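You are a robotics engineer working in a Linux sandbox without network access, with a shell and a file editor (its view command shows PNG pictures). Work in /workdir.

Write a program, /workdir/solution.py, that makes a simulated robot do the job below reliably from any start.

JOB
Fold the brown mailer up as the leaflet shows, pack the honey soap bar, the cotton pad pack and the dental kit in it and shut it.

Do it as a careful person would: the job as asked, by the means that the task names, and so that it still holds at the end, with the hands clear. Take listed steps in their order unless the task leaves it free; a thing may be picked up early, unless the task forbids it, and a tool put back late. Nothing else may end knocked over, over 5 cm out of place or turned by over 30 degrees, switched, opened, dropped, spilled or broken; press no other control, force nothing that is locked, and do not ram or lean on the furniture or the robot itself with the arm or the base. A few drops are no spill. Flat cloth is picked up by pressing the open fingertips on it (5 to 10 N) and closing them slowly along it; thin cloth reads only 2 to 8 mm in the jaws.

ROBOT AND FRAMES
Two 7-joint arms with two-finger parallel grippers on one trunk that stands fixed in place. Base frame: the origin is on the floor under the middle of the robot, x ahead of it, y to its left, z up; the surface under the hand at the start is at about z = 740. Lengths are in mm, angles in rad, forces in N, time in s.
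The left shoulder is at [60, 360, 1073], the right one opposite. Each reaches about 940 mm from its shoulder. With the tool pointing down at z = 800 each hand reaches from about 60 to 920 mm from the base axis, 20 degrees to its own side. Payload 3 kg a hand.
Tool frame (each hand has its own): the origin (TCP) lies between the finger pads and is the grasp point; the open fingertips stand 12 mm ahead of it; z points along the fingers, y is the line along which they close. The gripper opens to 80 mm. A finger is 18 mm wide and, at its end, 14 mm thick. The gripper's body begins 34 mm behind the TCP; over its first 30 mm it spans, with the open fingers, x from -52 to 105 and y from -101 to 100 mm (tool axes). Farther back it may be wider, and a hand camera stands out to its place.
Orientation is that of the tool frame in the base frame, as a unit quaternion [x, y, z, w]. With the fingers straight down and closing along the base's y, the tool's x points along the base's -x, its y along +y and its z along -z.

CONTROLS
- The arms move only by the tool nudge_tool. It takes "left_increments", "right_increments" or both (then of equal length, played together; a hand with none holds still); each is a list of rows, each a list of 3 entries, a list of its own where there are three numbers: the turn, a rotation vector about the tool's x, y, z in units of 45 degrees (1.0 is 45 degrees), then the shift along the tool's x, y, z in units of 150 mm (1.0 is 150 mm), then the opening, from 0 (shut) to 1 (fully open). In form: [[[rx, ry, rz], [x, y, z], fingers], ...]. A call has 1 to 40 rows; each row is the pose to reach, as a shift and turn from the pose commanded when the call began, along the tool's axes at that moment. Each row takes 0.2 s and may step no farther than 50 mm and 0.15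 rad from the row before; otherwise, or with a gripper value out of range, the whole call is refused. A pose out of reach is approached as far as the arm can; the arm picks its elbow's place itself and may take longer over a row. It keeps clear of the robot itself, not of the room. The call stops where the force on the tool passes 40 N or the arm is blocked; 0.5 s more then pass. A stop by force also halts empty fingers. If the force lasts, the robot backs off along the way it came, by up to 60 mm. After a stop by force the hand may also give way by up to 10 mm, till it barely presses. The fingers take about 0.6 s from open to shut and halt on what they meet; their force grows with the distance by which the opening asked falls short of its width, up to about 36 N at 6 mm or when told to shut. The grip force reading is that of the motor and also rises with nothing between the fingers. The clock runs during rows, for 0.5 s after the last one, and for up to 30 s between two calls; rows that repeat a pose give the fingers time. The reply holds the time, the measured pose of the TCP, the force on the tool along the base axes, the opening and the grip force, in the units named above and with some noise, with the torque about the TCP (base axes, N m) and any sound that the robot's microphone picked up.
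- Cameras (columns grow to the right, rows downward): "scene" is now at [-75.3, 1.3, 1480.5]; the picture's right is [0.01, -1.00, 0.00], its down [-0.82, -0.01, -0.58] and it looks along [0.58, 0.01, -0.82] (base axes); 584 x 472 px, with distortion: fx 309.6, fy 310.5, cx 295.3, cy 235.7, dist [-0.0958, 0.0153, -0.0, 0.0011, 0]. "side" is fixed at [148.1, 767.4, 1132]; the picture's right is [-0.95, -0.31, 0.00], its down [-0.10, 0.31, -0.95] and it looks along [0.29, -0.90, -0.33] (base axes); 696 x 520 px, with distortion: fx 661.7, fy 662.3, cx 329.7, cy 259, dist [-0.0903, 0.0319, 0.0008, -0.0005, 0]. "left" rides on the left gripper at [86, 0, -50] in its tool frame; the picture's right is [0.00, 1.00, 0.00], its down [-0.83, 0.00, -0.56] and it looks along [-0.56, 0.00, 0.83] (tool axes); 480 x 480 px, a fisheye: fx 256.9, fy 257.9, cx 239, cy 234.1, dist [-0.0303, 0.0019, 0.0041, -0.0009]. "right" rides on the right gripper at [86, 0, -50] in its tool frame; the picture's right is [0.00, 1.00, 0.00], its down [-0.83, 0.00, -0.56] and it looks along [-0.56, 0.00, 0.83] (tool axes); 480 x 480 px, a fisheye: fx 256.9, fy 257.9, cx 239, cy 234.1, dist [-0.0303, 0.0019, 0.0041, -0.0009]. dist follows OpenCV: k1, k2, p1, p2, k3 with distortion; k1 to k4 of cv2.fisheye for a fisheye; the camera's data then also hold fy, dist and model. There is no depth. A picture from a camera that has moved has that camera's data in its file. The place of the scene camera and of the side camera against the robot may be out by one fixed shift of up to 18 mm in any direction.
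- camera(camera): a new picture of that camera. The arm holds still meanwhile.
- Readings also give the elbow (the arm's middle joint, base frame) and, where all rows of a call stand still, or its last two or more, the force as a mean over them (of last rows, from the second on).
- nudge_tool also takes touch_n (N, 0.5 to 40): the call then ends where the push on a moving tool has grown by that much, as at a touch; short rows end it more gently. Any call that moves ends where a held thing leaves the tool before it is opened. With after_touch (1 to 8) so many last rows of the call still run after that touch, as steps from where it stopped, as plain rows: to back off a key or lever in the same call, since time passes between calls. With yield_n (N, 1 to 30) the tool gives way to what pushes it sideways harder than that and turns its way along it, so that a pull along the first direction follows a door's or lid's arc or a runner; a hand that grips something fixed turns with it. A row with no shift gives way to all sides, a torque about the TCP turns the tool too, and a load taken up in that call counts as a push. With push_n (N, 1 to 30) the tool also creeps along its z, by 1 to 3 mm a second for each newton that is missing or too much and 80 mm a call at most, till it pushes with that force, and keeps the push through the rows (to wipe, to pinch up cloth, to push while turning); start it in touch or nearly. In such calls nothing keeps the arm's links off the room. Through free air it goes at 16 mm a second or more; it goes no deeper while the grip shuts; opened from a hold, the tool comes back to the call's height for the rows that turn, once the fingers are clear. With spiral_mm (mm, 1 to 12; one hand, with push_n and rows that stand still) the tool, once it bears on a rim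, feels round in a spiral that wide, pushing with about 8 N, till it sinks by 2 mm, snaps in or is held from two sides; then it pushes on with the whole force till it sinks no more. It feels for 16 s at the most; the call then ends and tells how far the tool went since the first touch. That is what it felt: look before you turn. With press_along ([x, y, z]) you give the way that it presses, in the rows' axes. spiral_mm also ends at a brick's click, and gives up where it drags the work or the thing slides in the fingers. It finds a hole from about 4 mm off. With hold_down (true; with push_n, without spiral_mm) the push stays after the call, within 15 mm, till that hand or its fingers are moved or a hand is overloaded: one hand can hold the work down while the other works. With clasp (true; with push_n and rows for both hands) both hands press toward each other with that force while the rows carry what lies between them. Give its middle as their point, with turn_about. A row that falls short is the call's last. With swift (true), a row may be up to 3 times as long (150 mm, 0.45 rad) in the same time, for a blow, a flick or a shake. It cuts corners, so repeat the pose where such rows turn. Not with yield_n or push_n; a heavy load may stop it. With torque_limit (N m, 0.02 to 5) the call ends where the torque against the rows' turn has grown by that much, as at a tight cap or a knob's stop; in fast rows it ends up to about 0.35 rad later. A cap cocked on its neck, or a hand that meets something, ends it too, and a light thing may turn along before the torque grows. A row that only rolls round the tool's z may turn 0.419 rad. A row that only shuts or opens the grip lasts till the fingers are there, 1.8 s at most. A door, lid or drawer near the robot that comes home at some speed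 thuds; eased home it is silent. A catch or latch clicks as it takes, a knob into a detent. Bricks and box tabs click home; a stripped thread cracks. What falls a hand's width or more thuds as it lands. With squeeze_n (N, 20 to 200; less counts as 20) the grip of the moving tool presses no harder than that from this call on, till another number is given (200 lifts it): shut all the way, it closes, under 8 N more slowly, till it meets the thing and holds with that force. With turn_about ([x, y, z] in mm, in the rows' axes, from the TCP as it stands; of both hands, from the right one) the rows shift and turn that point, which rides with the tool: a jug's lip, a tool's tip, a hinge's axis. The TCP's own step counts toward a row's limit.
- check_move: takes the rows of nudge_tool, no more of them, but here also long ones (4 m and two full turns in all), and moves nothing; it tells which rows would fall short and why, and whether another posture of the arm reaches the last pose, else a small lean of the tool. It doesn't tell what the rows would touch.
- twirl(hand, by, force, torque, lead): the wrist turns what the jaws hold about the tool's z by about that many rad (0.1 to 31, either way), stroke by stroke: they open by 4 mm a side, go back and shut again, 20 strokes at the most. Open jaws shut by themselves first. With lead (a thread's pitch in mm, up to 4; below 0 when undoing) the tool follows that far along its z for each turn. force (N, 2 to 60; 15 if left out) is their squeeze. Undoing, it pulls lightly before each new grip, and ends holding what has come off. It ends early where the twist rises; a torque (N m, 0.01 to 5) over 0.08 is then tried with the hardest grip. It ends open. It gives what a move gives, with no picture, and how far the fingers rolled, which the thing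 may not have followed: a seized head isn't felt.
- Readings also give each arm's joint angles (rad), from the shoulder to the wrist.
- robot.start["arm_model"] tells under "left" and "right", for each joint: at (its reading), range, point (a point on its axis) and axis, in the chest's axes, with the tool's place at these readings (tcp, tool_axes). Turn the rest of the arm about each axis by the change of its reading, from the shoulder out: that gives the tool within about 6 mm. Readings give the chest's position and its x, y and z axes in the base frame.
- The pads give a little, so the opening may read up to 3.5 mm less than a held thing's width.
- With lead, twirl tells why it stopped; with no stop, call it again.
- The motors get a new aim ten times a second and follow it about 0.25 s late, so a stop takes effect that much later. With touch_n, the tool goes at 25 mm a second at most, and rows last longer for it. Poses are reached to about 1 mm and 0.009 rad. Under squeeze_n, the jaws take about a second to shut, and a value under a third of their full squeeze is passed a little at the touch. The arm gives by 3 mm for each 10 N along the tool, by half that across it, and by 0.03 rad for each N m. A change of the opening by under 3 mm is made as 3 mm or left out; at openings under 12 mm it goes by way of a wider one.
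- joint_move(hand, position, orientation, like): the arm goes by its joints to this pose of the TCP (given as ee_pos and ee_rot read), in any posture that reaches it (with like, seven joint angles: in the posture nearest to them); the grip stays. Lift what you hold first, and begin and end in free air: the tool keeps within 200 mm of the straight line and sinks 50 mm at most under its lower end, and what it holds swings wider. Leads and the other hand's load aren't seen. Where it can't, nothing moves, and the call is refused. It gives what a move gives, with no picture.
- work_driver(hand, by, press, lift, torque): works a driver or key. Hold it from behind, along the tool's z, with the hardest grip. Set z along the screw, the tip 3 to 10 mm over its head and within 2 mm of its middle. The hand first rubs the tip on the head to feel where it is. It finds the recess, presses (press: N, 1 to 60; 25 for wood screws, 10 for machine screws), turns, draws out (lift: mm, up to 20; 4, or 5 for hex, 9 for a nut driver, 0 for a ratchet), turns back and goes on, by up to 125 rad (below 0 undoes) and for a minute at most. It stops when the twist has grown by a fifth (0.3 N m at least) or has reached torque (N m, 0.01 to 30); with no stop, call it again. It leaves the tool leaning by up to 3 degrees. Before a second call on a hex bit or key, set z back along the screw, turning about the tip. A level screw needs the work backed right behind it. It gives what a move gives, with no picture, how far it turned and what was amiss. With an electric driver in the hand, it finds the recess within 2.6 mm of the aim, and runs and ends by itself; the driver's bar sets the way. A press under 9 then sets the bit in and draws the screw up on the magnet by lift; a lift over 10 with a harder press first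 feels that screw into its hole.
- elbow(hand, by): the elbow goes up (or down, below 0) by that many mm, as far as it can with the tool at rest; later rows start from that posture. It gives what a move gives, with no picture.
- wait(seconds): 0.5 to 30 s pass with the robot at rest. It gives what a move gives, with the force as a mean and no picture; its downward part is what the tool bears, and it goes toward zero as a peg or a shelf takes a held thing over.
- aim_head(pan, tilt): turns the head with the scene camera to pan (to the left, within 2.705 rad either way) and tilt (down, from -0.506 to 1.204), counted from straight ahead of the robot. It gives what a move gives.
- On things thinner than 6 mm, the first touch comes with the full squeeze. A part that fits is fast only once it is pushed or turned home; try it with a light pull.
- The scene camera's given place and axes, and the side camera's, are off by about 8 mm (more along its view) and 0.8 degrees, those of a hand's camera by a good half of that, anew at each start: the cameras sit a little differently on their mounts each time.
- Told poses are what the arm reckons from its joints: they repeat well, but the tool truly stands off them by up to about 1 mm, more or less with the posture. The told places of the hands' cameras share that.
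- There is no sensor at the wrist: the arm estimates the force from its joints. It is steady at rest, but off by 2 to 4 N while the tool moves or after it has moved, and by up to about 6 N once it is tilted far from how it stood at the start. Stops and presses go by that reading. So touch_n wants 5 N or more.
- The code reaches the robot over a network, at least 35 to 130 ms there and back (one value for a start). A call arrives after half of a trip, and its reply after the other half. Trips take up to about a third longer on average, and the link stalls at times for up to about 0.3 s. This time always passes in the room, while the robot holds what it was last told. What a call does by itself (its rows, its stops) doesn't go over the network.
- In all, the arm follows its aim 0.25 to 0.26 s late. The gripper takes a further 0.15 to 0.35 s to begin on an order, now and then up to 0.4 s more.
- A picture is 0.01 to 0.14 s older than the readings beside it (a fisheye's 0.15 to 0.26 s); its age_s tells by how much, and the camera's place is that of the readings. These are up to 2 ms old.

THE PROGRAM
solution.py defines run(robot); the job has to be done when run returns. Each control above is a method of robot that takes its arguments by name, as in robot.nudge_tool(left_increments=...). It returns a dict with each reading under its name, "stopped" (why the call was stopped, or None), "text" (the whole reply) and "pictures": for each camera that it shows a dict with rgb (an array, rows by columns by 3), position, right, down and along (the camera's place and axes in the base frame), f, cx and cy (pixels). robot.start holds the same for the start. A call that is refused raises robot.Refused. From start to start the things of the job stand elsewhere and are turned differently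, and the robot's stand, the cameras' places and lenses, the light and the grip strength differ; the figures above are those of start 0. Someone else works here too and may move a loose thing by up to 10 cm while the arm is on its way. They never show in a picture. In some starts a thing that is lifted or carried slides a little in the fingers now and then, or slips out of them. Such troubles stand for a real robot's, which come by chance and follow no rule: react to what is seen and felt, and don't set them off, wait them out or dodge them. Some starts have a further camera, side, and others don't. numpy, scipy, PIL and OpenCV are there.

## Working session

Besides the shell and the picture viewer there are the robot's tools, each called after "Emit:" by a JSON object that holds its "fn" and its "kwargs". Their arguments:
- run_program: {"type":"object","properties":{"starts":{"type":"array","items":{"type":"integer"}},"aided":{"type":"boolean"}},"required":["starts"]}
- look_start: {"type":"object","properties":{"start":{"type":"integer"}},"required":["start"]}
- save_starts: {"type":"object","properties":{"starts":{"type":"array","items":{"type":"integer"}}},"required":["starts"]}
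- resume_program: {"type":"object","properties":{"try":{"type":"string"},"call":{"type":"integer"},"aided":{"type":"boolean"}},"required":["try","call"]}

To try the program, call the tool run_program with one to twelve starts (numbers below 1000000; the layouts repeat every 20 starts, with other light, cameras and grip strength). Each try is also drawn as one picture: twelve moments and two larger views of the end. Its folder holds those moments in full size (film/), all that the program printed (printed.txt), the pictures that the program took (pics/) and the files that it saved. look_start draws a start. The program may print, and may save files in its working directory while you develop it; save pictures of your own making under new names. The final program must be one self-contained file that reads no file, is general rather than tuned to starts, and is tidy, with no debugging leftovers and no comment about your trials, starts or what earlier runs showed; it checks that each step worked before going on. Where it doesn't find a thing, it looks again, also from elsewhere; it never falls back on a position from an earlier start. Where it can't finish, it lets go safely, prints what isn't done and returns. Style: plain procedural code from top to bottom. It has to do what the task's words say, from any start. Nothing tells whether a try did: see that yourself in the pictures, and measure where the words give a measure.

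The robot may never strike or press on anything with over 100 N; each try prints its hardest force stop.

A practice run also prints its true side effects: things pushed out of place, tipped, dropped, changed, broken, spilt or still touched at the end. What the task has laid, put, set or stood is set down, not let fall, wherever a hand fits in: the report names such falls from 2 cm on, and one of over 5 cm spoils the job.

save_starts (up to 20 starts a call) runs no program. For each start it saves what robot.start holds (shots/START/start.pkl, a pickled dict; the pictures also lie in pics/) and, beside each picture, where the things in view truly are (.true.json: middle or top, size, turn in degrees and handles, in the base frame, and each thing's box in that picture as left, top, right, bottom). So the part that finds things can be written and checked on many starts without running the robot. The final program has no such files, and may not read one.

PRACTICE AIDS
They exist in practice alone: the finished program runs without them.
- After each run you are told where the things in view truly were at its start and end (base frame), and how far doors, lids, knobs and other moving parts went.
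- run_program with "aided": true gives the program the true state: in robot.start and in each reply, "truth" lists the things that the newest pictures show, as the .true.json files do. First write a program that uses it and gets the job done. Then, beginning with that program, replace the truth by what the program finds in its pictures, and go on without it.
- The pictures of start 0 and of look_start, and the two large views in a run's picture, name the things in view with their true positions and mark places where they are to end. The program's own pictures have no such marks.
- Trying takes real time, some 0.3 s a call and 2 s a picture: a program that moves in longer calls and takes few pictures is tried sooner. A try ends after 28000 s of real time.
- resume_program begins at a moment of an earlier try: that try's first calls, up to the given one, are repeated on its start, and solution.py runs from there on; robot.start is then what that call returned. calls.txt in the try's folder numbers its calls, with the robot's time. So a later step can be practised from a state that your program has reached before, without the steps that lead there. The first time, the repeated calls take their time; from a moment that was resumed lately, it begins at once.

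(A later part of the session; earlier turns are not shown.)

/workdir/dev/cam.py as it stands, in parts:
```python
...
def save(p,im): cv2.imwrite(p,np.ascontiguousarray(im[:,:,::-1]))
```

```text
truly, at the end (base frame, mm): brown mailer middle [425.0, -130.0, 741.0], turned -86.0 degrees; honey soap bar middle [451.0, -93.0, 752.0], turned 96.0 degrees; brown mailer inside top [429.0, -129.0, 743.0], turned -86.0 degrees; cotton pad pack middle [460.0, -167.0, 751.0], turned 94.0 degrees; dental kit middle [417.0, -124.0, 751.0], turned 95.0 degrees; brown mailer left wall top middle [417.0, -35.0, 807.0], turned to 84.3 degrees (shut 90.0, open 0.0); brown mailer right wall top middle [432.0, -224.0, 807.0], turned to 83.3 degrees (shut 90.0, open 0.0); brown mailer left outer wall middle [417.0, -31.0, 774.0], turned to 89.6 degrees (shut 90.0, open 0.0); brown mailer right front ear middle [400.0, -227.0, 773.0], turned to 89.5 degrees (shut 90.0, open 0.0); brown mailer right outer wall middle [433.0, -228.0, 774.0], turned to 89.6 degrees (shut 90.0, open 0.0); brown mailer left lid wing middle [419.0, -44.0, 780.0], turned to 92.6 degrees (shut 90.0, open 0.0); brown mailer left inner wall middle [418.0, -38.0, 775.0], turned to 95.1 degrees (shut 90.0, open 0.0); brown mailer right lid wing middle [433.0, -215.0, 780.0], turned to 91.7 degrees (shut 90.0, open 0.0); brown mailer left front ear middle [385.0, -37.0, 773.0], turned to 89.5 degrees (shut 90.0, open 0.0); brown mailer right inner wall middle [432.0, -221.0, 775.0], turned to 96.0 degrees (shut 90.0, open 0.0); brown mailer left back ear middle [449.0, -32.0, 772.0], turned to 89.5 degrees (shut 90.0, open 0.0)
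truly, parts that move: brown mailer left wall top turns from 90 (shut) to 0 (open) degrees: 0 at the start, 0 to 98 on the way, 84.3 at the end; brown mailer left outer wall turns from 90 (shut) to 0 (open) degrees: -0 at the start, -3 to 90.1 on the way, 89.6 at the end; brown mailer left inner wall turns from 90 (shut) to 0 (open) degrees: 0 at the start, 0 to 103.1 on the way, 95.1 at the end; brown mailer left front ear turns from 90 (shut) to 0 (open) degrees: -0 at the start, -0 to 157.2 on the way, 89.5 at the end; brown mailer left back ear turns from 90 (shut) to 0 (open) degrees: 0 at the start, -0.4 to 158.4 on the way, 89.5 at the end; brown mailer front wall turns from 90 (shut) to 0 (open) degrees: 0 at the start, -38.3 to 121.6 on the way, 89.3 at the end; brown mailer back wall turns from 90 (shut) to 0 (open) degrees: -0 at the start, -0 to 138.1 on the way, 91.1 at the end; brown mailer left lid wing turns from 90 (shut) to 0 (open) degrees: 0 at the start, -1.3 to 156.9 on the way, 92.6 at the end
Broken off (pack the cotton pad pack): the cotton pad pack is not where it was.
Broken off (pack the dental kit): the fingers have landed on something beside the dental kit.
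The mailer is folded, packed and shut.

start 102: the program ran to its end; ended at 921 s after 353 calls; force stops 1, the hardest at 40 N; side effects: none; picture: runs/081_start102/film.png
truly, at the start (base frame, mm): brown mailer middle [403.0, -296.0, 741.0], turned -85.0 degrees; honey soap bar middle [514.0, 89.0, 753.0], turned 104.0 degrees; brown mailer inside top [407.0, -296.0, 743.0], turned -85.0 degrees; cotton pad pack middle [431.0, 82.0, 752.0], turned 98.0 degrees; dental kit middle [357.0, 77.0, 752.0], turned 92.0 degrees; welcome goods tray middle [439.0, 83.0, 744.0], turned 94.0 degrees; brown mailer back wall middle [492.0, -288.0, 741.0], turned to -0.0 degrees (shut 90.0, open 0.0); brown mailer right outer wall middle [415.0, -427.0, 741.0], turned to -0.0 degrees (shut 90.0, open 0.0); brown mailer right back ear middle [502.0, -408.0, 741.0], turned to 0.0 degrees (shut 90.0, open 0.0); brown mailer right wall top middle [418.0, -463.0, 741.0], turned to 0.0 degrees (shut 90.0, open 0.0); brown mailer front wall middle [313.0, -305.0, 741.0], turned to 0.0 degrees (shut 90.0, open 0.0); brown mailer right front ear middle [326.0, -425.0, 741.0], turned to -0.0 degrees (shut 90.0, open 0.0); brown mailer lid middle [580.0, -280.0, 741.0], turned to -0.0 degrees (shut 90.0, open 0.0); brown mailer right inner wall middle [422.0, -498.0, 741.0], turned to 0.0 degrees (shut 90.0, open 0.0); brown mailer right lid wing middle [591.0, -390.0, 741.0], turned to 0.0 degrees (shut 90.0, open 0.0); brown mailer left back ear middle [480.0, -168.0, 741.0], turned to 0.0 degrees (shut 90.0, open 0.0)
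truly, at the end (base frame, mm): brown mailer middle [427.0, -129.0, 741.0], turned -86.0 degrees; honey soap bar middle [457.0, -89.0, 752.0], turned 94.0 degrees; brown mailer inside top [431.0, -129.0, 743.0], turned -86.0 degrees; cotton pad pack middle [462.0, -169.0, 751.0], turned 94.0 degrees; dental kit middle [420.0, -125.0, 751.0], turned 95.0 degrees; brown mailer left wall top middle [421.0, -34.0, 807.0], turned to 87.0 degrees (shut 90.0, open 0.0); brown mailer right wall top middle [434.0, -224.0, 807.0], turned to 84.1 degrees (shut 90.0, open 0.0); welcome goods tray middle [439.0, 83.0, 744.0], turned 94.0 degrees; brown mailer left outer wall middle [420.0, -31.0, 774.0], turned to 89.6 degrees (shut 90.0, open 0.0); brown mailer left lid wing middle [422.0, -43.0, 780.0], turned to 92.1 degrees (shut 90.0, open 0.0); brown mailer right front ear middle [402.0, -226.0, 773.0], turned to 89.5 degrees (shut 90.0, open 0.0); brown mailer right outer wall middle [434.0, -227.0, 774.0], turned to 89.6 degrees (shut 90.0, open 0.0); brown mailer left inner wall middle [421.0, -38.0, 775.0], turned to 92.3 degrees (shut 90.0, open 0.0); brown mailer left front ear middle [388.0, -36.0, 773.0], turned to 89.5 degrees (shut 90.0, open 0.0); brown mailer right lid wing middle [434.0, -215.0, 780.0], turned to 92.6 degrees (shut 90.0, open 0.0); brown mailer right inner wall middle [433.0, -220.0, 775.0], turned to 95.2 degrees (shut 90.0, open 0.0)
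truly, parts that move: brown mailer back wall turns from 90 (shut) to 0 (open) degrees: -0 at the start, -0 to 137.7 on the way, 91.1 at the end; brown mailer right outer wall turns from 90 (shut) to 0 (open) degrees: -0 at the start, -0 to 90.2 on the way, 89.6 at the end; brown mailer right back ear turns from 90 (shut) to 0 (open) degrees: 0 at the start, 0 to 160.2 on the way, 89.5 at the end; brown mailer right wall top turns from 90 (shut) to 0 (open) degrees: 0 at the start, 0 to 98 on the way, 84.1 at the end; brown mailer front wall turns from 90 (shut) to 0 (open) degrees: 0 at the start, -35.8 to 118.5 on the way, 89.3 at the end; brown mailer right front ear turns from 90 (shut) to 0 (open) degrees: -0 at the start, -0 to 159.5 on the way, 89.5 at the end; brown mailer lid turns from 90 (shut) to 0 (open) degrees: -0 at the start, -73 to 91.3 on the way, 91.3 at the end; brown mailer right inner wall turns from 90 (shut) to 0 (open) degrees: 0 at the start, 0 to 102.6 on the way, 95.2 at the end
Broken off (slide the mailer within reach): stopped in row 5 (right hand): the force on the tool passed its limit at 40 N (the readings are from after the stop); the commanded pose is now the measured one.
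The mailer is folded, packed and shut.

start 100: the program ran to its end; ended at 876 s after 326 calls; force stops 0; side effects: none; picture: runs/081_start100/film.png
truly, at the start (base frame, mm): brown mailer middle [403.0, -194.0, 741.0], turned -76.0 degrees; honey soap bar middle [544.0, 147.0, 753.0], turned 45.0 degrees; brown mailer inside top [407.0, -193.0, 743.0], turned -76.0 degrees; cotton pad pack middle [496.0, 215.0, 752.0], turned 38.0 degrees; dental kit middle [453.0, 276.0, 752.0], turned 32.0 degrees; welcome goods tray middle [500.0, 209.0, 744.0], turned 35.0 degrees; brown mailer right lid wing middle [604.0, -258.0, 741.0], turned to 0.0 degrees (shut 90.0, open 0.0); brown mailer right back ear middle [519.0, -289.0, 741.0], turned to 0.0 degrees (shut 90.0, open 0.0); brown mailer lid middle [576.0, -150.0, 741.0], turned to -0.0 degrees (shut 90.0, open 0.0); mailer leaflet middle [835.0, -217.0, 873.0], turned -96.0 degrees; brown mailer back wall middle [491.0, -172.0, 741.0], turned to -0.0 degrees (shut 90.0, open 0.0); brown mailer left inner wall middle [353.0, 1.0, 741.0], turned to 0.0 degrees (shut 90.0, open 0.0); brown mailer tuck flap middle [658.0, -129.0, 741.0], turned to -0.0 degrees (shut 90.0, open 0.0); brown mailer left lid wing middle [549.0, -43.0, 741.0], turned to 0.0 degrees (shut 90.0, open 0.0); brown mailer left wall top middle [362.0, -33.0, 741.0], turned to 0.0 degrees (shut 90.0, open 0.0); brown mailer right outer wall middle [436.0, -321.0, 741.0], turned to -0.0 degrees (shut 90.0, open 0.0)
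truly, at the end (base frame, mm): brown mailer middle [424.0, -119.0, 741.0], turned -88.0 degrees; honey soap bar middle [451.0, -82.0, 752.0], turned 93.0 degrees; brown mailer inside top [428.0, -119.0, 743.0], turned -88.0 degrees; cotton pad pack middle [456.0, -159.0, 751.0], turned 92.0 degrees; dental kit middle [416.0, -117.0, 751.0], turned 93.0 degrees; brown mailer right wall top middle [428.0, -215.0, 807.0], turned to 89.3 degrees (shut 90.0, open 0.0); brown mailer left wall top middle [420.0, -24.0, 807.0], turned to 88.8 degrees (shut 90.0, open 0.0); brown mailer right outer wall middle [428.0, -218.0, 774.0], turned to 89.6 degrees (shut 90.0, open 0.0); brown mailer right front ear middle [396.0, -216.0, 773.0], turned to 89.5 degrees (shut 90.0, open 0.0); brown mailer left outer wall middle [420.0, -21.0, 774.0], turned to 89.6 degrees (shut 90.0, open 0.0); brown mailer right lid wing middle [429.0, -206.0, 780.0], turned to 91.7 degrees (shut 90.0, open 0.0); brown mailer left lid wing middle [421.0, -34.0, 780.0], turned to 92.8 degrees (shut 90.0, open 0.0); brown mailer left front ear middle [387.0, -26.0, 773.0], turned to 89.5 degrees (shut 90.0, open 0.0); brown mailer right inner wall middle [428.0, -211.0, 775.0], turned to 90.1 degrees (shut 90.0, open 0.0); brown mailer left inner wall middle [420.0, -28.0, 775.0], turned to 90.5 degrees (shut 90.0, open 0.0); brown mailer left back ear middle [451.0, -23.0, 772.0], turned to 89.5 degrees (shut 90.0, open 0.0)
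truly, parts that move: brown mailer right lid wing turns from 90 (shut) to 0 (open) degrees: 0 at the start, -0.8 to 154.9 on the way, 91.7 at the end; brown mailer right back ear turns from 90 (shut) to 0 (open) degrees: 0 at the start, 0 to 159.4 on the way, 89.5 at the end; brown mailer lid turns from 90 (shut) to 0 (open) degrees: -0 at the start, -73.8 to 91.4 on the way, 91.4 at the end; brown mailer back wall turns from 90 (shut) to 0 (open) degrees: -0 at the start, -0 to 138 on the way, 91 at the end; brown mailer left inner wall turns from 90 (shut) to 0 (open) degrees: 0 at the start, 0 to 102.8 on the way, 90.5 at the end; brown mailer tuck flap turns from 90 (shut) to 0 (open) degrees: -0 at the start, -0.6 to 121.5 on the way, 88.2 at the end; brown mailer left lid wing turns from 90 (shut) to 0 (open) degrees: 0 at the start, -1.1 to 156.6 on the way, 92.8 at the end; brown mailer left wall top turns from 90 (shut) to 0 (open) degrees: 0 at the start, 0 to 97.9 on the way, 88.8 at the end
The mailer is folded, packed and shut.

start 101: the program ran to its end; ended at 980 s after 357 calls; force stops 0; side effects: none; picture: runs/081_start101/film.png
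truly, at the start (base frame, mm): brown mailer middle [409.0, -165.0, 741.0], turned -62.0 degrees; honey soap bar middle [533.0, 259.0, 753.0], turned 152.0 degrees; brown mailer inside top [412.0, -164.0, 743.0], turned -62.0 degrees; cotton pad pack middle [482.0, 194.0, 752.0], turned 145.0 degrees; dental kit middle [436.0, 135.0, 752.0], turned 139.0 degrees; brown mailer right back ear middle [543.0, -231.0, 741.0], turned to 0.0 degrees (shut 90.0, open 0.0); brown mailer right lid wing middle [619.0, -181.0, 741.0], turned to 0.0 degrees (shut 90.0, open 0.0); brown mailer back wall middle [488.0, -124.0, 741.0], turned to -0.0 degrees (shut 90.0, open 0.0); welcome goods tray middle [487.0, 200.0, 744.0], turned 142.0 degrees; brown mailer right outer wall middle [469.0, -281.0, 741.0], turned to -0.0 degrees (shut 90.0, open 0.0); brown mailer lid middle [567.0, -83.0, 741.0], turned to -0.0 degrees (shut 90.0, open 0.0); brown mailer right wall top middle [486.0, -313.0, 741.0], turned to 0.0 degrees (shut 90.0, open 0.0); brown mailer right inner wall middle [503.0, -344.0, 741.0], turned to 0.0 degrees (shut 90.0, open 0.0); brown mailer tuck flap middle [642.0, -43.0, 741.0], turned to -0.0 degrees (shut 90.0, open 0.0); brown mailer right front ear middle [386.0, -313.0, 741.0], turned to -0.0 degrees (shut 90.0, open 0.0); brown mailer front wall middle [329.0, -207.0, 741.0], turned to 0.0 degrees (shut 90.0, open 0.0)
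truly, at the end (base frame, mm): brown mailer middle [424.0, -118.0, 741.0], turned -85.0 degrees; honey soap bar middle [450.0, -80.0, 752.0], turned -84.0 degrees; brown mailer inside top [428.0, -118.0, 743.0], turned -85.0 degrees; cotton pad pack middle [458.0, -155.0, 751.0], turned -85.0 degrees; dental kit middle [414.0, -114.0, 751.0], turned -84.0 degrees; brown mailer left wall top middle [415.0, -23.0, 807.0], turned to 89.5 degrees (shut 90.0, open 0.0); brown mailer right wall top middle [432.0, -213.0, 807.0], turned to 80.2 degrees (shut 90.0, open 0.0); brown mailer left outer wall middle [415.0, -20.0, 774.0], turned to 89.6 degrees (shut 90.0, open 0.0); brown mailer left lid wing middle [417.0, -32.0, 780.0], turned to 91.5 degrees (shut 90.0, open 0.0); brown mailer right front ear middle [400.0, -216.0, 773.0], turned to 89.5 degrees (shut 90.0, open 0.0); brown mailer right outer wall middle [432.0, -216.0, 774.0], turned to 89.7 degrees (shut 90.0, open 0.0); brown mailer left inner wall middle [416.0, -27.0, 775.0], turned to 89.9 degrees (shut 90.0, open 0.0); brown mailer left front ear middle [383.0, -26.0, 773.0], turned to 89.5 degrees (shut 90.0, open 0.0); brown mailer right lid wing middle [432.0, -204.0, 780.0], turned to 91.9 degrees (shut 90.0, open 0.0); brown mailer right inner wall middle [431.0, -209.0, 776.0], turned to 99.1 degrees (shut 90.0, open 0.0); brown mailer left back ear middle [447.0, -21.0, 772.0], turned to 89.5 degrees (shut 90.0, open 0.0)
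truly, parts that move: brown mailer right back ear turns from 90 (shut) to 0 (open) degrees: 0 at the start, 0 to 159.5 on the way, 89.5 at the end; brown mailer right lid wing turns from 90 (shut) to 0 (open) degrees: 0 at the start, -1.2 to 154.9 on the way, 91.9 at the end; brown mailer back wall turns from 90 (shut) to 0 (open) degrees: -0 at the start, -0 to 137.9 on the way, 91 at the end; brown mailer right outer wall turns from 90 (shut) to 0 (open) degrees: -0 at the start, -0.1 to 90.3 on the way, 89.7 at the end; brown mailer lid turns from 90 (shut) to 0 (open) degrees: -0 at the start, -73.3 to 91.4 on the way, 91.3 at the end; brown mailer right wall top turns from 90 (shut) to 0 (open) degrees: 0 at the start, 0 to 82 on the way, 80.2 at the end; brown mailer right inner wall turns from 90 (shut) to 0 (open) degrees: 0 at the start, 0 to 111.2 on the way, 99.1 at the end; brown mailer tuck flap turns from 90 (shut) to 0 (open) degrees: -0 at the start, -0.5 to 120.3 on the way, 88.3 at the end
The mailer is folded, packed and shut.

start 103: the program ran to its end; ended at 884 s after 326 calls; force stops 0; side effects: none; picture: runs/081_start103/film.png
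truly, at the start (base frame, mm): brown mailer middle [557.0, -254.0, 741.0], turned -83.0 degrees; honey soap bar middle [725.0, 81.0, 753.0], turned 105.0 degrees; brown mailer inside top [561.0, -253.0, 743.0], turned -83.0 degrees; cotton pad pack middle [642.0, 73.0, 752.0], turned 99.0 degrees; dental kit middle [568.0, 66.0, 752.0], turned 93.0 degrees; brown mailer front wall middle [468.0, -265.0, 741.0], turned to 0.0 degrees (shut 90.0, open 0.0); brown mailer right front ear middle [484.0, -384.0, 741.0], turned to -0.0 degrees (shut 90.0, open 0.0); welcome goods tray middle [650.0, 74.0, 744.0], turned 95.0 degrees; brown mailer right outer wall middle [573.0, -384.0, 741.0], turned to -0.0 degrees (shut 90.0, open 0.0); brown mailer left front ear middle [454.0, -145.0, 741.0], turned to -0.0 degrees (shut 90.0, open 0.0); brown mailer right wall top middle [578.0, -419.0, 741.0], turned to 0.0 degrees (shut 90.0, open 0.0); brown mailer right inner wall middle [582.0, -454.0, 741.0], turned to 0.0 degrees (shut 90.0, open 0.0); brown mailer left outer wall middle [541.0, -124.0, 741.0], turned to -0.0 degrees (shut 90.0, open 0.0); brown mailer back wall middle [647.0, -243.0, 741.0], turned to -0.0 degrees (shut 90.0, open 0.0); brown mailer right back ear middle [660.0, -362.0, 741.0], turned to 0.0 degrees (shut 90.0, open 0.0); brown mailer left inner wall middle [532.0, -53.0, 741.0], turned to 0.0 degrees (shut 90.0, open 0.0)
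truly, at the end (base frame, mm): brown mailer middle [466.0, -142.0, 741.0], turned -80.0 degrees; honey soap bar middle [491.0, -98.0, 752.0], turned 101.0 degrees; brown mailer inside top [470.0, -141.0, 743.0], turned -80.0 degrees; cotton pad pack middle [503.0, -177.0, 751.0], turned 99.0 degrees; dental kit middle [458.0, -140.0, 751.0], turned 99.0 degrees; brown mailer left wall top middle [450.0, -48.0, 807.0], turned to 88.4 degrees (shut 90.0, open 0.0); brown mailer right wall top middle [482.0, -236.0, 807.0], turned to 89.8 degrees (shut 90.0, open 0.0); brown mailer left outer wall middle [450.0, -45.0, 774.0], turned to 89.6 degrees (shut 90.0, open 0.0); brown mailer right front ear middle [450.0, -241.0, 773.0], turned to 89.5 degrees (shut 90.0, open 0.0); brown mailer left lid wing middle [453.0, -57.0, 780.0], turned to 92.1 degrees (shut 90.0, open 0.0); brown mailer left inner wall middle [451.0, -52.0, 775.0], turned to 91.0 degrees (shut 90.0, open 0.0); brown mailer left back ear middle [481.0, -43.0, 772.0], turned to 89.5 degrees (shut 90.0, open 0.0); brown mailer right outer wall middle [483.0, -239.0, 774.0], turned to 89.6 degrees (shut 90.0, open 0.0); brown mailer right lid wing middle [482.0, -227.0, 780.0], turned to 91.8 degrees (shut 90.0, open 0.0); brown mailer left front ear middle [419.0, -54.0, 773.0], turned to 89.5 degrees (shut 90.0, open 0.0); brown mailer right inner wall middle [482.0, -232.0, 775.0], turned to 89.6 degrees (shut 90.0, open 0.0)
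truly, parts that move: brown mailer front wall turns from 90 (shut) to 0 (open) degrees: 0 at the start, -36.3 to 117.6 on the way, 89.4 at the end; brown mailer right front ear turns from 90 (shut) to 0 (open) degrees: -0 at the start, -0 to 156.4 on the way, 89.5 at the end; brown mailer right outer wall turns from 90 (shut) to 0 (open) degrees: -0 at the start, -0.1 to 90.3 on the way, 89.6 at the end; brown mailer left front ear turns from 90 (shut) to 0 (open) degrees: -0 at the start, -0 to 160.8 on the way, 89.5 at the end; brown mailer right wall top turns from 90 (shut) to 0 (open) degrees: 0 at the start, 0 to 98 on the way, 89.8 at the end; brown mailer right inner wall turns from 90 (shut) to 0 (open) degrees: 0 at the start, 0 to 106.3 on the way, 89.6 at the end; brown mailer left outer wall turns from 90 (shut) to 0 (open) degrees: -0 at the start, -2.7 to 90 on the way, 89.6 at the end; brown mailer back wall turns from 90 (shut) to 0 (open) degrees: -0 at the start, -0 to 137.8 on the way, 90.9 at the end
The mailer is folded, packed and shut.

start 104: the program ran to its end; ended at 896 s after 337 calls; force stops 0; side effects: none; picture: runs/081_start104/film.png
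truly, at the start (base frame, mm): brown mailer middle [509.0, -272.0, 741.0], turned -71.0 degrees; honey soap bar middle [676.0, 138.0, 753.0], turned 124.0 degrees; brown mailer inside top [513.0, -270.0, 743.0], turned -71.0 degrees; cotton pad pack middle [599.0, 104.0, 752.0], turned 117.0 degrees; dental kit middle [532.0, 75.0, 752.0], turned 111.0 degrees; brown mailer right back ear middle [632.0, -356.0, 741.0], turned to 0.0 degrees (shut 90.0, open 0.0); brown mailer right outer wall middle [552.0, -395.0, 741.0], turned to -0.0 degrees (shut 90.0, open 0.0); brown mailer right wall top middle [564.0, -429.0, 741.0], turned to 0.0 degrees (shut 90.0, open 0.0); brown mailer back wall middle [594.0, -242.0, 741.0], turned to -0.0 degrees (shut 90.0, open 0.0); brown mailer right inner wall middle [575.0, -463.0, 741.0], turned to 0.0 degrees (shut 90.0, open 0.0); brown mailer right lid wing middle [714.0, -318.0, 741.0], turned to 0.0 degrees (shut 90.0, open 0.0); brown mailer right front ear middle [465.0, -415.0, 741.0], turned to -0.0 degrees (shut 90.0, open 0.0); brown mailer lid middle [677.0, -213.0, 741.0], turned to -0.0 degrees (shut 90.0, open 0.0); brown mailer front wall middle [424.0, -301.0, 741.0], turned to 0.0 degrees (shut 90.0, open 0.0); brown mailer left inner wall middle [442.0, -81.0, 741.0], turned to 0.0 degrees (shut 90.0, open 0.0); brown mailer left back ear middle [553.0, -129.0, 741.0], turned to 0.0 degrees (shut 90.0, open 0.0)
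truly, at the end (base frame, mm): brown mailer middle [432.0, -127.0, 741.0], turned -85.0 degrees; honey soap bar middle [461.0, -90.0, 752.0], turned 95.0 degrees; brown mailer inside top [436.0, -126.0, 743.0], turned -85.0 degrees; cotton pad pack middle [466.0, -167.0, 751.0], turned 93.0 degrees; dental kit middle [424.0, -122.0, 751.0], turned 95.0 degrees; brown mailer left wall top middle [424.0, -32.0, 807.0], turned to 87.4 degrees (shut 90.0, open 0.0); brown mailer right wall top middle [439.0, -222.0, 807.0], turned to 84.9 degrees (shut 90.0, open 0.0); brown mailer left outer wall middle [424.0, -28.0, 774.0], turned to 89.6 degrees (shut 90.0, open 0.0); brown mailer right front ear middle [407.0, -224.0, 773.0], turned to 89.5 degrees (shut 90.0, open 0.0); brown mailer left lid wing middle [426.0, -40.0, 780.0], turned to 91.5 degrees (shut 90.0, open 0.0); brown mailer right outer wall middle [439.0, -225.0, 774.0], turned to 89.6 degrees (shut 90.0, open 0.0); brown mailer left inner wall middle [424.0, -36.0, 775.0], turned to 92.0 degrees (shut 90.0, open 0.0); brown mailer left front ear middle [392.0, -34.0, 773.0], turned to 89.5 degrees (shut 90.0, open 0.0); brown mailer right lid wing middle [439.0, -212.0, 780.0], turned to 92.4 degrees (shut 90.0, open 0.0); brown mailer right inner wall middle [439.0, -218.0, 775.0], turned to 94.4 degrees (shut 90.0, open 0.0); brown mailer left back ear middle [455.0, -29.0, 772.0], turned to 89.5 degrees (shut 90.0, open 0.0)
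truly, parts that move: brown mailer right back ear turns from 90 (shut) to 0 (open) degrees: 0 at the start, 0 to 160.2 on the way, 89.5 at the end; brown mailer right outer wall turns from 90 (shut) to 0 (open) degrees: -0 at the start, -0.1 to 90.3 on the way, 89.6 at the end; brown mailer right wall top turns from 90 (shut) to 0 (open) degrees: 0 at the start, 0 to 85.4 on the way, 84.9 at the end; brown mailer back wall turns from 90 (shut) to 0 (open) degrees: -0 at the start, -0 to 137.6 on the way, 91.1 at the end; brown mailer right inner wall turns from 90 (shut) to 0 (open) degrees: 0 at the start, 0 to 110.5 on the way, 94.4 at the end; brown mailer right lid wing turns from 90 (shut) to 0 (open) degrees: 0 at the start, -0.6 to 155.8 on the way, 92.4 at the end; brown mailer right front ear turns from 90 (shut) to 0 (open) degrees: -0 at the start, -0 to 159.6 on the way, 89.5 at the end; brown mailer lid turns from 90 (shut) to 0 (open) degrees: -0 at the start, -73.8 to 91.2 on the way, 91.2 at the end
The mailer is folded, packed and shut.

start 105: the program ran to its end; ended at 939 s after 365 calls; force stops 2, the hardest at 40 N; side effects: none; picture: runs/081_start105/film.png
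truly, at the start (base frame, mm): brown mailer middle [519.0, -173.0, 741.0], turned -116.0 degrees; honey soap bar middle [422.0, 258.0, 753.0], turned -107.0 degrees; brown mailer inside top [522.0, -175.0, 743.0], turned -116.0 degrees; cotton pad pack middle [496.0, 220.0, 752.0], turned -113.0 degrees; dental kit middle [562.0, 187.0, 752.0], turned -119.0 degrees; welcome goods tray middle [489.0, 224.0, 744.0], turned -117.0 degrees; brown mailer right outer wall middle [460.0, -290.0, 741.0], turned to -0.0 degrees (shut 90.0, open 0.0); brown mailer right front ear middle [386.0, -241.0, 741.0], turned to -0.0 degrees (shut 90.0, open 0.0); brown mailer front wall middle [439.0, -133.0, 741.0], turned to 0.0 degrees (shut 90.0, open 0.0); brown mailer right wall top middle [444.0, -322.0, 741.0], turned to 0.0 degrees (shut 90.0, open 0.0); brown mailer right back ear middle [544.0, -320.0, 741.0], turned to 0.0 degrees (shut 90.0, open 0.0); brown mailer back wall middle [600.0, -213.0, 741.0], turned to -0.0 degrees (shut 90.0, open 0.0); brown mailer right inner wall middle [429.0, -354.0, 741.0], turned to 0.0 degrees (shut 90.0, open 0.0); brown mailer left front ear middle [493.0, -26.0, 741.0], turned to -0.0 degrees (shut 90.0, open 0.0); brown mailer left inner wall middle [609.0, 8.0, 741.0], turned to 0.0 degrees (shut 90.0, open 0.0); brown mailer left wall top middle [593.0, -24.0, 741.0], turned to 0.0 degrees (shut 90.0, open 0.0)
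truly, at the end (base frame, mm): brown mailer middle [442.0, -121.0, 741.0], turned -84.0 degrees; honey soap bar middle [471.0, -77.0, 752.0], turned -84.0 degrees; brown mailer inside top [446.0, -121.0, 743.0], turned -84.0 degrees; cotton pad pack middle [479.0, -161.0, 751.0], turned -84.0 degrees; dental kit middle [436.0, -118.0, 751.0], turned -84.0 degrees; brown mailer left wall top middle [433.0, -27.0, 807.0], turned to 87.5 degrees (shut 90.0, open 0.0); brown mailer right wall top middle [452.0, -216.0, 807.0], turned to 88.6 degrees (shut 90.0, open 0.0); brown mailer left outer wall middle [432.0, -23.0, 774.0], turned to 89.6 degrees (shut 90.0, open 0.0); brown mailer right front ear middle [420.0, -219.0, 773.0], turned to 89.5 degrees (shut 90.0, open 0.0); brown mailer left lid wing middle [435.0, -35.0, 780.0], turned to 91.5 degrees (shut 90.0, open 0.0); brown mailer right outer wall middle [452.0, -219.0, 774.0], turned to 89.6 degrees (shut 90.0, open 0.0); brown mailer left inner wall middle [433.0, -30.0, 775.0], turned to 91.8 degrees (shut 90.0, open 0.0); brown mailer left front ear middle [401.0, -30.0, 773.0], turned to 89.5 degrees (shut 90.0, open 0.0); brown mailer right lid wing middle [452.0, -207.0, 780.0], turned to 92.6 degrees (shut 90.0, open 0.0); brown mailer right inner wall middle [452.0, -212.0, 775.0], turned to 90.8 degrees (shut 90.0, open 0.0); brown mailer left back ear middle [464.0, -23.0, 772.0], turned to 89.5 degrees (shut 90.0, open 0.0)
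truly, parts that move: brown mailer right outer wall turns from 90 (shut) to 0 (open) degrees: -0 at the start, -0.1 to 90.2 on the way, 89.6 at the end; brown mailer right front ear turns from 90 (shut) to 0 (open) degrees: -0 at the start, -0 to 158.3 on the way, 89.5 at the end; brown mailer front wall turns from 90 (shut) to 0 (open) degrees: 0 at the start, -37.4 to 121.3 on the way, 89.3 at the end; brown mailer right wall top turns from 90 (shut) to 0 (open) degrees: 0 at the start, 0 to 97.9 on the way, 88.6 at the end; brown mailer right back ear turns from 90 (shut) to 0 (open) degrees: 0 at the start, 0 to 160.1 on the way, 89.5 at the end; brown mailer back wall turns from 90 (shut) to 0 (open) degrees: -0 at the start, -0 to 137.8 on the way, 91.1 at the end; brown mailer right inner wall turns from 90 (shut) to 0 (open) degrees: 0 at the start, 0 to 108.5 on the way, 90.8 at the end; brown mailer left front ear turns from 90 (shut) to 0 (open) degrees: -0 at the start, -0 to 159.2 on the way, 89.5 at the end
Broken off (fold up the front wall): stopped in row 2 (right hand): the force on the tool passed its limit at 40 N (the readings are from after the stop); the commanded pose is now the measured one.
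Broken off (crease the right side): stopped in row 3 (right hand): the force on the tool passed its limit at 40 N (the readings are from after the stop); the commanded pose is now the measured one.
Broken off (pack the honey soap bar): the honey soap bar is not where it was.
The mailer is folded, packed and shut.

start 106: the program ran to its end; ended at 1006 s after 380 calls; force stops 0; side effects: none; picture: runs/081_start106/film.png
truly, at the start (base frame, mm): brown mailer middle [553.0, -140.0, 741.0], turned -65.0 degrees; honey soap bar middle [607.0, 151.0, 753.0], turned 36.0 degrees; brown mailer inside top [556.0, -138.0, 743.0], turned -65.0 degrees; cotton pad pack middle [570.0, 225.0, 752.0], turned 29.0 degrees; dental kit middle [538.0, 292.0, 752.0], turned 24.0 degrees; welcome goods tray middle [574.0, 218.0, 744.0], turned 26.0 degrees; brown mailer right outer wall middle [608.0, -258.0, 741.0], turned to -0.0 degrees (shut 90.0, open 0.0); brown mailer right back ear middle [684.0, -211.0, 741.0], turned to 0.0 degrees (shut 90.0, open 0.0); brown mailer right wall top middle [624.0, -291.0, 741.0], turned to 0.0 degrees (shut 90.0, open 0.0); brown mailer right inner wall middle [639.0, -323.0, 741.0], turned to 0.0 degrees (shut 90.0, open 0.0); brown mailer right front ear middle [524.0, -286.0, 741.0], turned to -0.0 degrees (shut 90.0, open 0.0); brown mailer back wall middle [634.0, -101.0, 741.0], turned to -0.0 degrees (shut 90.0, open 0.0); brown mailer right lid wing middle [762.0, -164.0, 741.0], turned to 0.0 degrees (shut 90.0, open 0.0); brown mailer front wall middle [471.0, -178.0, 741.0], turned to 0.0 degrees (shut 90.0, open 0.0); brown mailer lid middle [714.0, -64.0, 741.0], turned to -0.0 degrees (shut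 90.0, open 0.0); brown mailer left lid wing middle [667.0, 37.0, 741.0], turned to 0.0 degrees (shut 90.0, open 0.0)
truly, at the end (base frame, mm): brown mailer middle [425.0, -119.0, 741.0], turned -86.0 degrees; honey soap bar middle [451.0, -78.0, 752.0], turned 96.0 degrees; brown mailer inside top [429.0, -119.0, 743.0], turned -86.0 degrees; cotton pad pack middle [451.0, -155.0, 751.0], turned 95.0 degrees; dental kit middle [402.0, -114.0, 757.0], turned 92.0 degrees; brown mailer left wall top middle [418.0, -25.0, 807.0], turned to 88.8 degrees (shut 90.0, open 0.0); brown mailer right wall top middle [432.0, -214.0, 807.0], turned to 87.9 degrees (shut 90.0, open 0.0); brown mailer left outer wall middle [417.0, -21.0, 774.0], turned to 89.6 degrees (shut 90.0, open 0.0); brown mailer right front ear middle [399.0, -217.0, 773.0], turned to 89.5 degrees (shut 90.0, open 0.0); brown mailer left lid wing middle [419.0, -34.0, 780.0], turned to 92.4 degrees (shut 90.0, open 0.0); brown mailer right outer wall middle [432.0, -218.0, 774.0], turned to 89.6 degrees (shut 90.0, open 0.0); brown mailer left front ear middle [386.0, -27.0, 773.0], turned to 89.5 degrees (shut 90.0, open 0.0); brown mailer left inner wall middle [418.0, -28.0, 775.0], turned to 90.6 degrees (shut 90.0, open 0.0); brown mailer right lid wing middle [432.0, -205.0, 780.0], turned to 92.1 degrees (shut 90.0, open 0.0); brown mailer right inner wall middle [431.0, -211.0, 775.0], turned to 91.5 degrees (shut 90.0, open 0.0); brown mailer left back ear middle [449.0, -22.0, 772.0], turned to 89.5 degrees (shut 90.0, open 0.0)
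truly, parts that move: brown mailer right outer wall turns from 90 (shut) to 0 (open) degrees: -0 at the start, -0.1 to 90.4 on the way, 89.6 at the end; brown mailer right back ear turns from 90 (shut) to 0 (open) degrees: 0 at the start, 0 to 159.8 on the way, 89.5 at the end; brown mailer right wall top turns from 90 (shut) to 0 (open) degrees: 0 at the start, 0 to 97.9 on the way, 87.9 at the end; brown mailer right inner wall turns from 90 (shut) to 0 (open) degrees: 0 at the start, 0 to 109.2 on the way, 91.5 at the end; brown mailer right front ear turns from 90 (shut) to 0 (open) degrees: -0 at the start, -0 to 160.9 on the way, 89.5 at the end; brown mailer back wall turns from 90 (shut) to 0 (open) degrees: -0 at the start, -0 to 138 on the way, 91.1 at the end; brown mailer right lid wing turns from 90 (shut) to 0 (open) degrees: 0 at the start, -0.6 to 155.3 on the way, 92.1 at the end; brown mailer front wall turns from 90 (shut) to 0 (open) degrees: 0 at the start, -38.2 to 119.5 on the way, 89.3 at the end
Broken off (pack the honey soap bar): the honey soap bar is not where it was.
The mailer is folded, packed and shut.

start 110: the program ran to its end; ended at 785 s after 333 calls; force stops 0; side effects: none; picture: runs/081_start110/film.png
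truly, at the start (base frame, mm): brown mailer middle [471.0, -48.0, 741.0], turned -88.0 degrees; honey soap bar middle [558.0, 297.0, 753.0], turned 99.0 degrees; brown mailer inside top [475.0, -48.0, 743.0], turned -88.0 degrees; cotton pad pack middle [475.0, 299.0, 752.0], turned 92.0 degrees; dental kit middle [401.0, 301.0, 752.0], turned 86.0 degrees; brown mailer lid middle [650.0, -43.0, 741.0], turned to -0.0 degrees (shut 90.0, open 0.0); brown mailer back wall middle [561.0, -45.0, 741.0], turned to -0.0 degrees (shut 90.0, open 0.0); welcome goods tray middle [483.0, 299.0, 744.0], turned 89.0 degrees; brown mailer tuck flap middle [734.0, -41.0, 741.0], turned to -0.0 degrees (shut 90.0, open 0.0); brown mailer left lid wing middle [647.0, 68.0, 741.0], turned to 0.0 degrees (shut 90.0, open 0.0); brown mailer right lid wing middle [653.0, -154.0, 741.0], turned to 0.0 degrees (shut 90.0, open 0.0); brown mailer left back ear middle [556.0, 75.0, 741.0], turned to 0.0 degrees (shut 90.0, open 0.0); brown mailer right back ear middle [563.0, -166.0, 741.0], turned to 0.0 degrees (shut 90.0, open 0.0); brown mailer left inner wall middle [466.0, 154.0, 741.0], turned to 0.0 degrees (shut 90.0, open 0.0); brown mailer left wall top middle [467.0, 119.0, 741.0], turned to 0.0 degrees (shut 90.0, open 0.0); mailer leaflet middle [913.0, -124.0, 873.0], turned -74.0 degrees
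truly, at the end (base frame, mm): brown mailer middle [438.0, -131.0, 741.0], turned -86.0 degrees; honey soap bar middle [433.0, 35.0, 749.0], turned 86.0 degrees; brown mailer inside top [442.0, -131.0, 743.0], turned -86.0 degrees; cotton pad pack middle [472.0, -166.0, 751.0], turned 93.0 degrees; dental kit middle [428.0, -127.0, 751.0], turned 94.0 degrees; brown mailer left lid wing middle [526.0, -13.0, 848.0], turned to -1.0 degrees (shut 90.0, open 0.0); brown mailer right lid wing middle [542.0, -235.0, 848.0], turned to -1.0 degrees (shut 90.0, open 0.0); brown mailer left wall top middle [431.0, -36.0, 807.0], turned to 87.7 degrees (shut 90.0, open 0.0); brown mailer right wall top middle [445.0, -226.0, 807.0], turned to 86.9 degrees (shut 90.0, open 0.0); brown mailer left outer wall middle [431.0, -33.0, 774.0], turned to 89.6 degrees (shut 90.0, open 0.0); brown mailer right front ear middle [413.0, -228.0, 773.0], turned to 89.5 degrees (shut 90.0, open 0.0); brown mailer right outer wall middle [445.0, -230.0, 774.0], turned to 89.6 degrees (shut 90.0, open 0.0); brown mailer left inner wall middle [431.0, -40.0, 775.0], turned to 91.7 degrees (shut 90.0, open 0.0); brown mailer left front ear middle [399.0, -39.0, 773.0], turned to 89.5 degrees (shut 90.0, open 0.0); brown mailer right inner wall middle [445.0, -222.0, 775.0], turned to 92.4 degrees (shut 90.0, open 0.0); brown mailer left back ear middle [463.0, -34.0, 773.0], turned to 89.5 degrees (shut 90.0, open 0.0)
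truly, parts that move: brown mailer lid turns from 90 (shut) to 0 (open) degrees: -0 at the start, -72.6 to 3.7 on the way, -41.3 at the end; brown mailer back wall turns from 90 (shut) to 0 (open) degrees: -0 at the start, -0 to 137.9 on the way, 89.3 at the end; brown mailer tuck flap turns from 90 (shut) to 0 (open) degrees: -0 at the start, -0 to 90.1 on the way, 51.9 at the end; brown mailer left lid wing turns from 90 (shut) to 0 (open) degrees: 0 at the start, -1.1 to 0.2 on the way, -1 at the end; brown mailer right lid wing turns from 90 (shut) to 0 (open) degrees: 0 at the start, -1 to 0.5 on the way, -1 at the end; brown mailer left back ear turns from 90 (shut) to 0 (open) degrees: 0 at the start, -0.4 to 159 on the way, 89.5 at the end; brown mailer right back ear turns from 90 (shut) to 0 (open) degrees: 0 at the start, 0 to 160.6 on the way, 89.5 at the end; brown mailer left inner wall turns from 90 (shut) to 0 (open) degrees: 0 at the start, 0 to 105.6 on the way, 91.7 at the end
Broken off (pack the honey soap bar): stopped in row 19 (left hand): the held thing left the tool; the commanded pose is now the measured one.
Broken off (pack the honey soap bar): the fingers have landed on something beside the honey soap bar.
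Broken off (pack the honey soap bar): the fingers have landed on something beside the honey soap bar.
Broken off (pack the honey soap bar): the fingers have landed on something beside the honey soap bar.
Broken off (pack the honey soap bar): the fingers have landed on something beside the honey soap bar.
Broken off (pack the honey soap bar): the fingers have landed on something beside the honey soap bar.
Broken off (pack the honey soap bar): the fingers have landed on something beside the honey soap bar.
Not done: pack the honey soap bar, and the steps after it.

start 111: the program ran to its end; ended at 873 s after 334 calls; force stops 0; side effects: none; picture: runs/081_start111/film.png
truly, at the start (base frame, mm): brown mailer middle [511.0, -179.0, 741.0], turned -110.0 degrees; honey soap bar middle [659.0, 153.0, 753.0], turned 97.0 degrees; brown mailer inside top [515.0, -180.0, 743.0], turned -110.0 degrees; cotton pad pack middle [576.0, 157.0, 752.0], turned 90.0 degrees; dental kit middle [502.0, 161.0, 752.0], turned 84.0 degrees; welcome goods tray middle [584.0, 157.0, 744.0], turned 87.0 degrees; brown mailer front wall middle [427.0, -148.0, 741.0], turned to 0.0 degrees (shut 90.0, open 0.0); brown mailer back wall middle [596.0, -210.0, 741.0], turned to -0.0 degrees (shut 90.0, open 0.0); brown mailer right outer wall middle [466.0, -302.0, 741.0], turned to -0.0 degrees (shut 90.0, open 0.0); brown mailer right front ear middle [386.0, -261.0, 741.0], turned to -0.0 degrees (shut 90.0, open 0.0); brown mailer left outer wall middle [556.0, -56.0, 741.0], turned to -0.0 degrees (shut 90.0, open 0.0); brown mailer right wall top middle [453.0, -336.0, 741.0], turned to 0.0 degrees (shut 90.0, open 0.0); brown mailer left front ear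 middle [470.0, -35.0, 741.0], turned to -0.0 degrees (shut 90.0, open 0.0); brown mailer right back ear middle [553.0, -323.0, 741.0], turned to 0.0 degrees (shut 90.0, open 0.0); brown mailer left back ear middle [636.0, -97.0, 741.0], turned to 0.0 degrees (shut 90.0, open 0.0); brown mailer left wall top middle [569.0, -23.0, 741.0], turned to 0.0 degrees (shut 90.0, open 0.0)
truly, at the end (base frame, mm): brown mailer middle [435.0, -123.0, 741.0], turned -85.0 degrees; honey soap bar middle [463.0, -85.0, 752.0], turned 95.0 degrees; brown mailer inside top [439.0, -122.0, 743.0], turned -85.0 degrees; cotton pad pack middle [472.0, -167.0, 751.0], turned 96.0 degrees; dental kit middle [428.0, -121.0, 751.0], turned 97.0 degrees; brown mailer left wall top middle [426.0, -28.0, 807.0], turned to 88.9 degrees (shut 90.0, open 0.0); brown mailer right wall top middle [444.0, -217.0, 807.0], turned to 87.7 degrees (shut 90.0, open 0.0); brown mailer left outer wall middle [426.0, -24.0, 774.0], turned to 89.6 degrees (shut 90.0, open 0.0); brown mailer left lid wing middle [428.0, -36.0, 780.0], turned to 91.4 degrees (shut 90.0, open 0.0); brown mailer right front ear middle [412.0, -220.0, 773.0], turned to 89.5 degrees (shut 90.0, open 0.0); brown mailer right outer wall middle [445.0, -221.0, 774.0], turned to 89.6 degrees (shut 90.0, open 0.0); brown mailer left inner wall middle [427.0, -32.0, 775.0], turned to 90.5 degrees (shut 90.0, open 0.0); brown mailer left front ear middle [394.0, -31.0, 773.0], turned to 89.5 degrees (shut 90.0, open 0.0); brown mailer right lid wing middle [445.0, -208.0, 780.0], turned to 91.5 degrees (shut 90.0, open 0.0); brown mailer left back ear middle [457.0, -25.0, 772.0], turned to 89.5 degrees (shut 90.0, open 0.0); brown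 mailer right inner wall middle [444.0, -214.0, 775.0], turned to 91.6 degrees (shut 90.0, open 0.0)
truly, parts that move: brown mailer front wall turns from 90 (shut) to 0 (open) degrees: 0 at the start, -36.4 to 120.8 on the way, 89.3 at the end; brown mailer back wall turns from 90 (shut) to 0 (open) degrees: -0 at the start, -0 to 137.5 on the way, 91.1 at the end; brown mailer right outer wall turns from 90 (shut) to 0 (open) degrees: -0 at the start, -0 to 90.4 on the way, 89.6 at the end; brown mailer right front ear turns from 90 (shut) to 0 (open) degrees: -0 at the start, -0 to 160.6 on the way, 89.5 at the end; brown mailer left outer wall turns from 90 (shut) to 0 (open) degrees: -0 at the start, -2.4 to 90.4 on the way, 89.6 at the end; brown mailer right wall top turns from 90 (shut) to 0 (open) degrees: 0 at the start, 0 to 90.6 on the way, 87.7 at the end; brown mailer left front ear turns from 90 (shut) to 0 (open) degrees: -0 at the start, -0 to 158.5 on the way, 89.5 at the end; brown mailer right back ear turns from 90 (shut) to 0 (open) degrees: 0 at the start, 0 to 159.8 on the way, 89.5 at the end
The mailer is folded, packed and shut.
```

```bash
cd /workdir; ls runs/081_start110/pics | tail -12; ls runs/081_start110/film; python3 -c "
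from PIL import Image
import glob
fs=sorted(glob.glob('runs/081_start110/pics/*_left.png'))[-3:-1]+sorted(glob.glob('runs/081_start110/pics/*_scene.png'))[-1:]
print(fs)
ims=[Image.open(f) for f in fs]
w=sum(i.size[0] for i in ims); o=Image.new('RGB',(w,480))
x=0
for i in ims: o.paste(i,(x,0)); x+=i.size[0]
o.save('pics/tmp.png')"; sed -n '14,45p' runs/081_start105/calls.txt | tr '\n' ';'; echo; sed -n '112,135p' runs/081_start105/calls.txt | tr '\n' ';'
```

```text
359_right.json
359_right.png
362_left.json
362_left.png
364_left.json
364_left.png
371_scene.json
371_scene.png
372_left.json
372_left.png
373_right.json
373_right.png
00_0s.png
01_32s.png
02_85s.png
03_123s.png
04_182s.png
05_294s.png
06_392s.png
07_536s.png
08_580s.png
09_647s.png
10_740s.png
11_785s.png
['runs/081_start110/pics/362_left.png', 'runs/081_start110/pics/364_left.png', 'runs/081_start110/pics/371_scene.png']
14 21.8 s nudge_tool;15 24.4 s nudge_tool;16 24.4 s camera;17 24.5 s camera;18 24.6 s camera;19 29.2 s joint_move;20 32.2 s nudge_tool;21 37.1 s nudge_tool;22 40.3 s nudge_tool;23 41.7 s nudge_tool;24 42.9 s nudge_tool;25 44.2 s nudge_tool;26 46.2 s nudge_tool;27 47.6 s nudge_tool;28 48.8 s nudge_tool;29 50.0 s nudge_tool;30 52.3 s nudge_tool;31 56.5 s nudge_tool;32 57.4 s nudge_tool;33 59.3 s nudge_tool;34 60.9 s nudge_tool;35 63.0 s nudge_tool;36 65.2 s nudge_tool;37 68.4 s nudge_tool;38 72.2 s nudge_tool;39 76.6 s joint_move;40 79.2 s nudge_tool;41 79.2 s camera;42 79.3 s camera;43 79.4 s camera;44 85.0 s joint_move;45 89.9 s nudge_tool;
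112 317.7 s nudge_tool;113 321.2 s wait;114 325.8 s nudge_tool;115 329.0 s nudge_tool;116 332.6 s nudge_tool;117 340.1 s wait;118 343.3 s nudge_tool;119 347.1 s nudge_tool;120 350.4 s nudge_tool;121 350.5 s camera;122 350.6 s camera;123 350.6 s camera;124 356.3 s nudge_tool;125 358.5 s nudge_tool;126 360.3 s nudge_tool;127 364.8 s nudge_tool;128 370.4 s wait;129 374.0 s nudge_tool;130 375.1 s nudge_tool;131 376.9 s nudge_tool;132 379.1 s nudge_tool;133 382.4 s nudge_tool;134 384.6 s nudge_tool;135 384.7 s camera;
```

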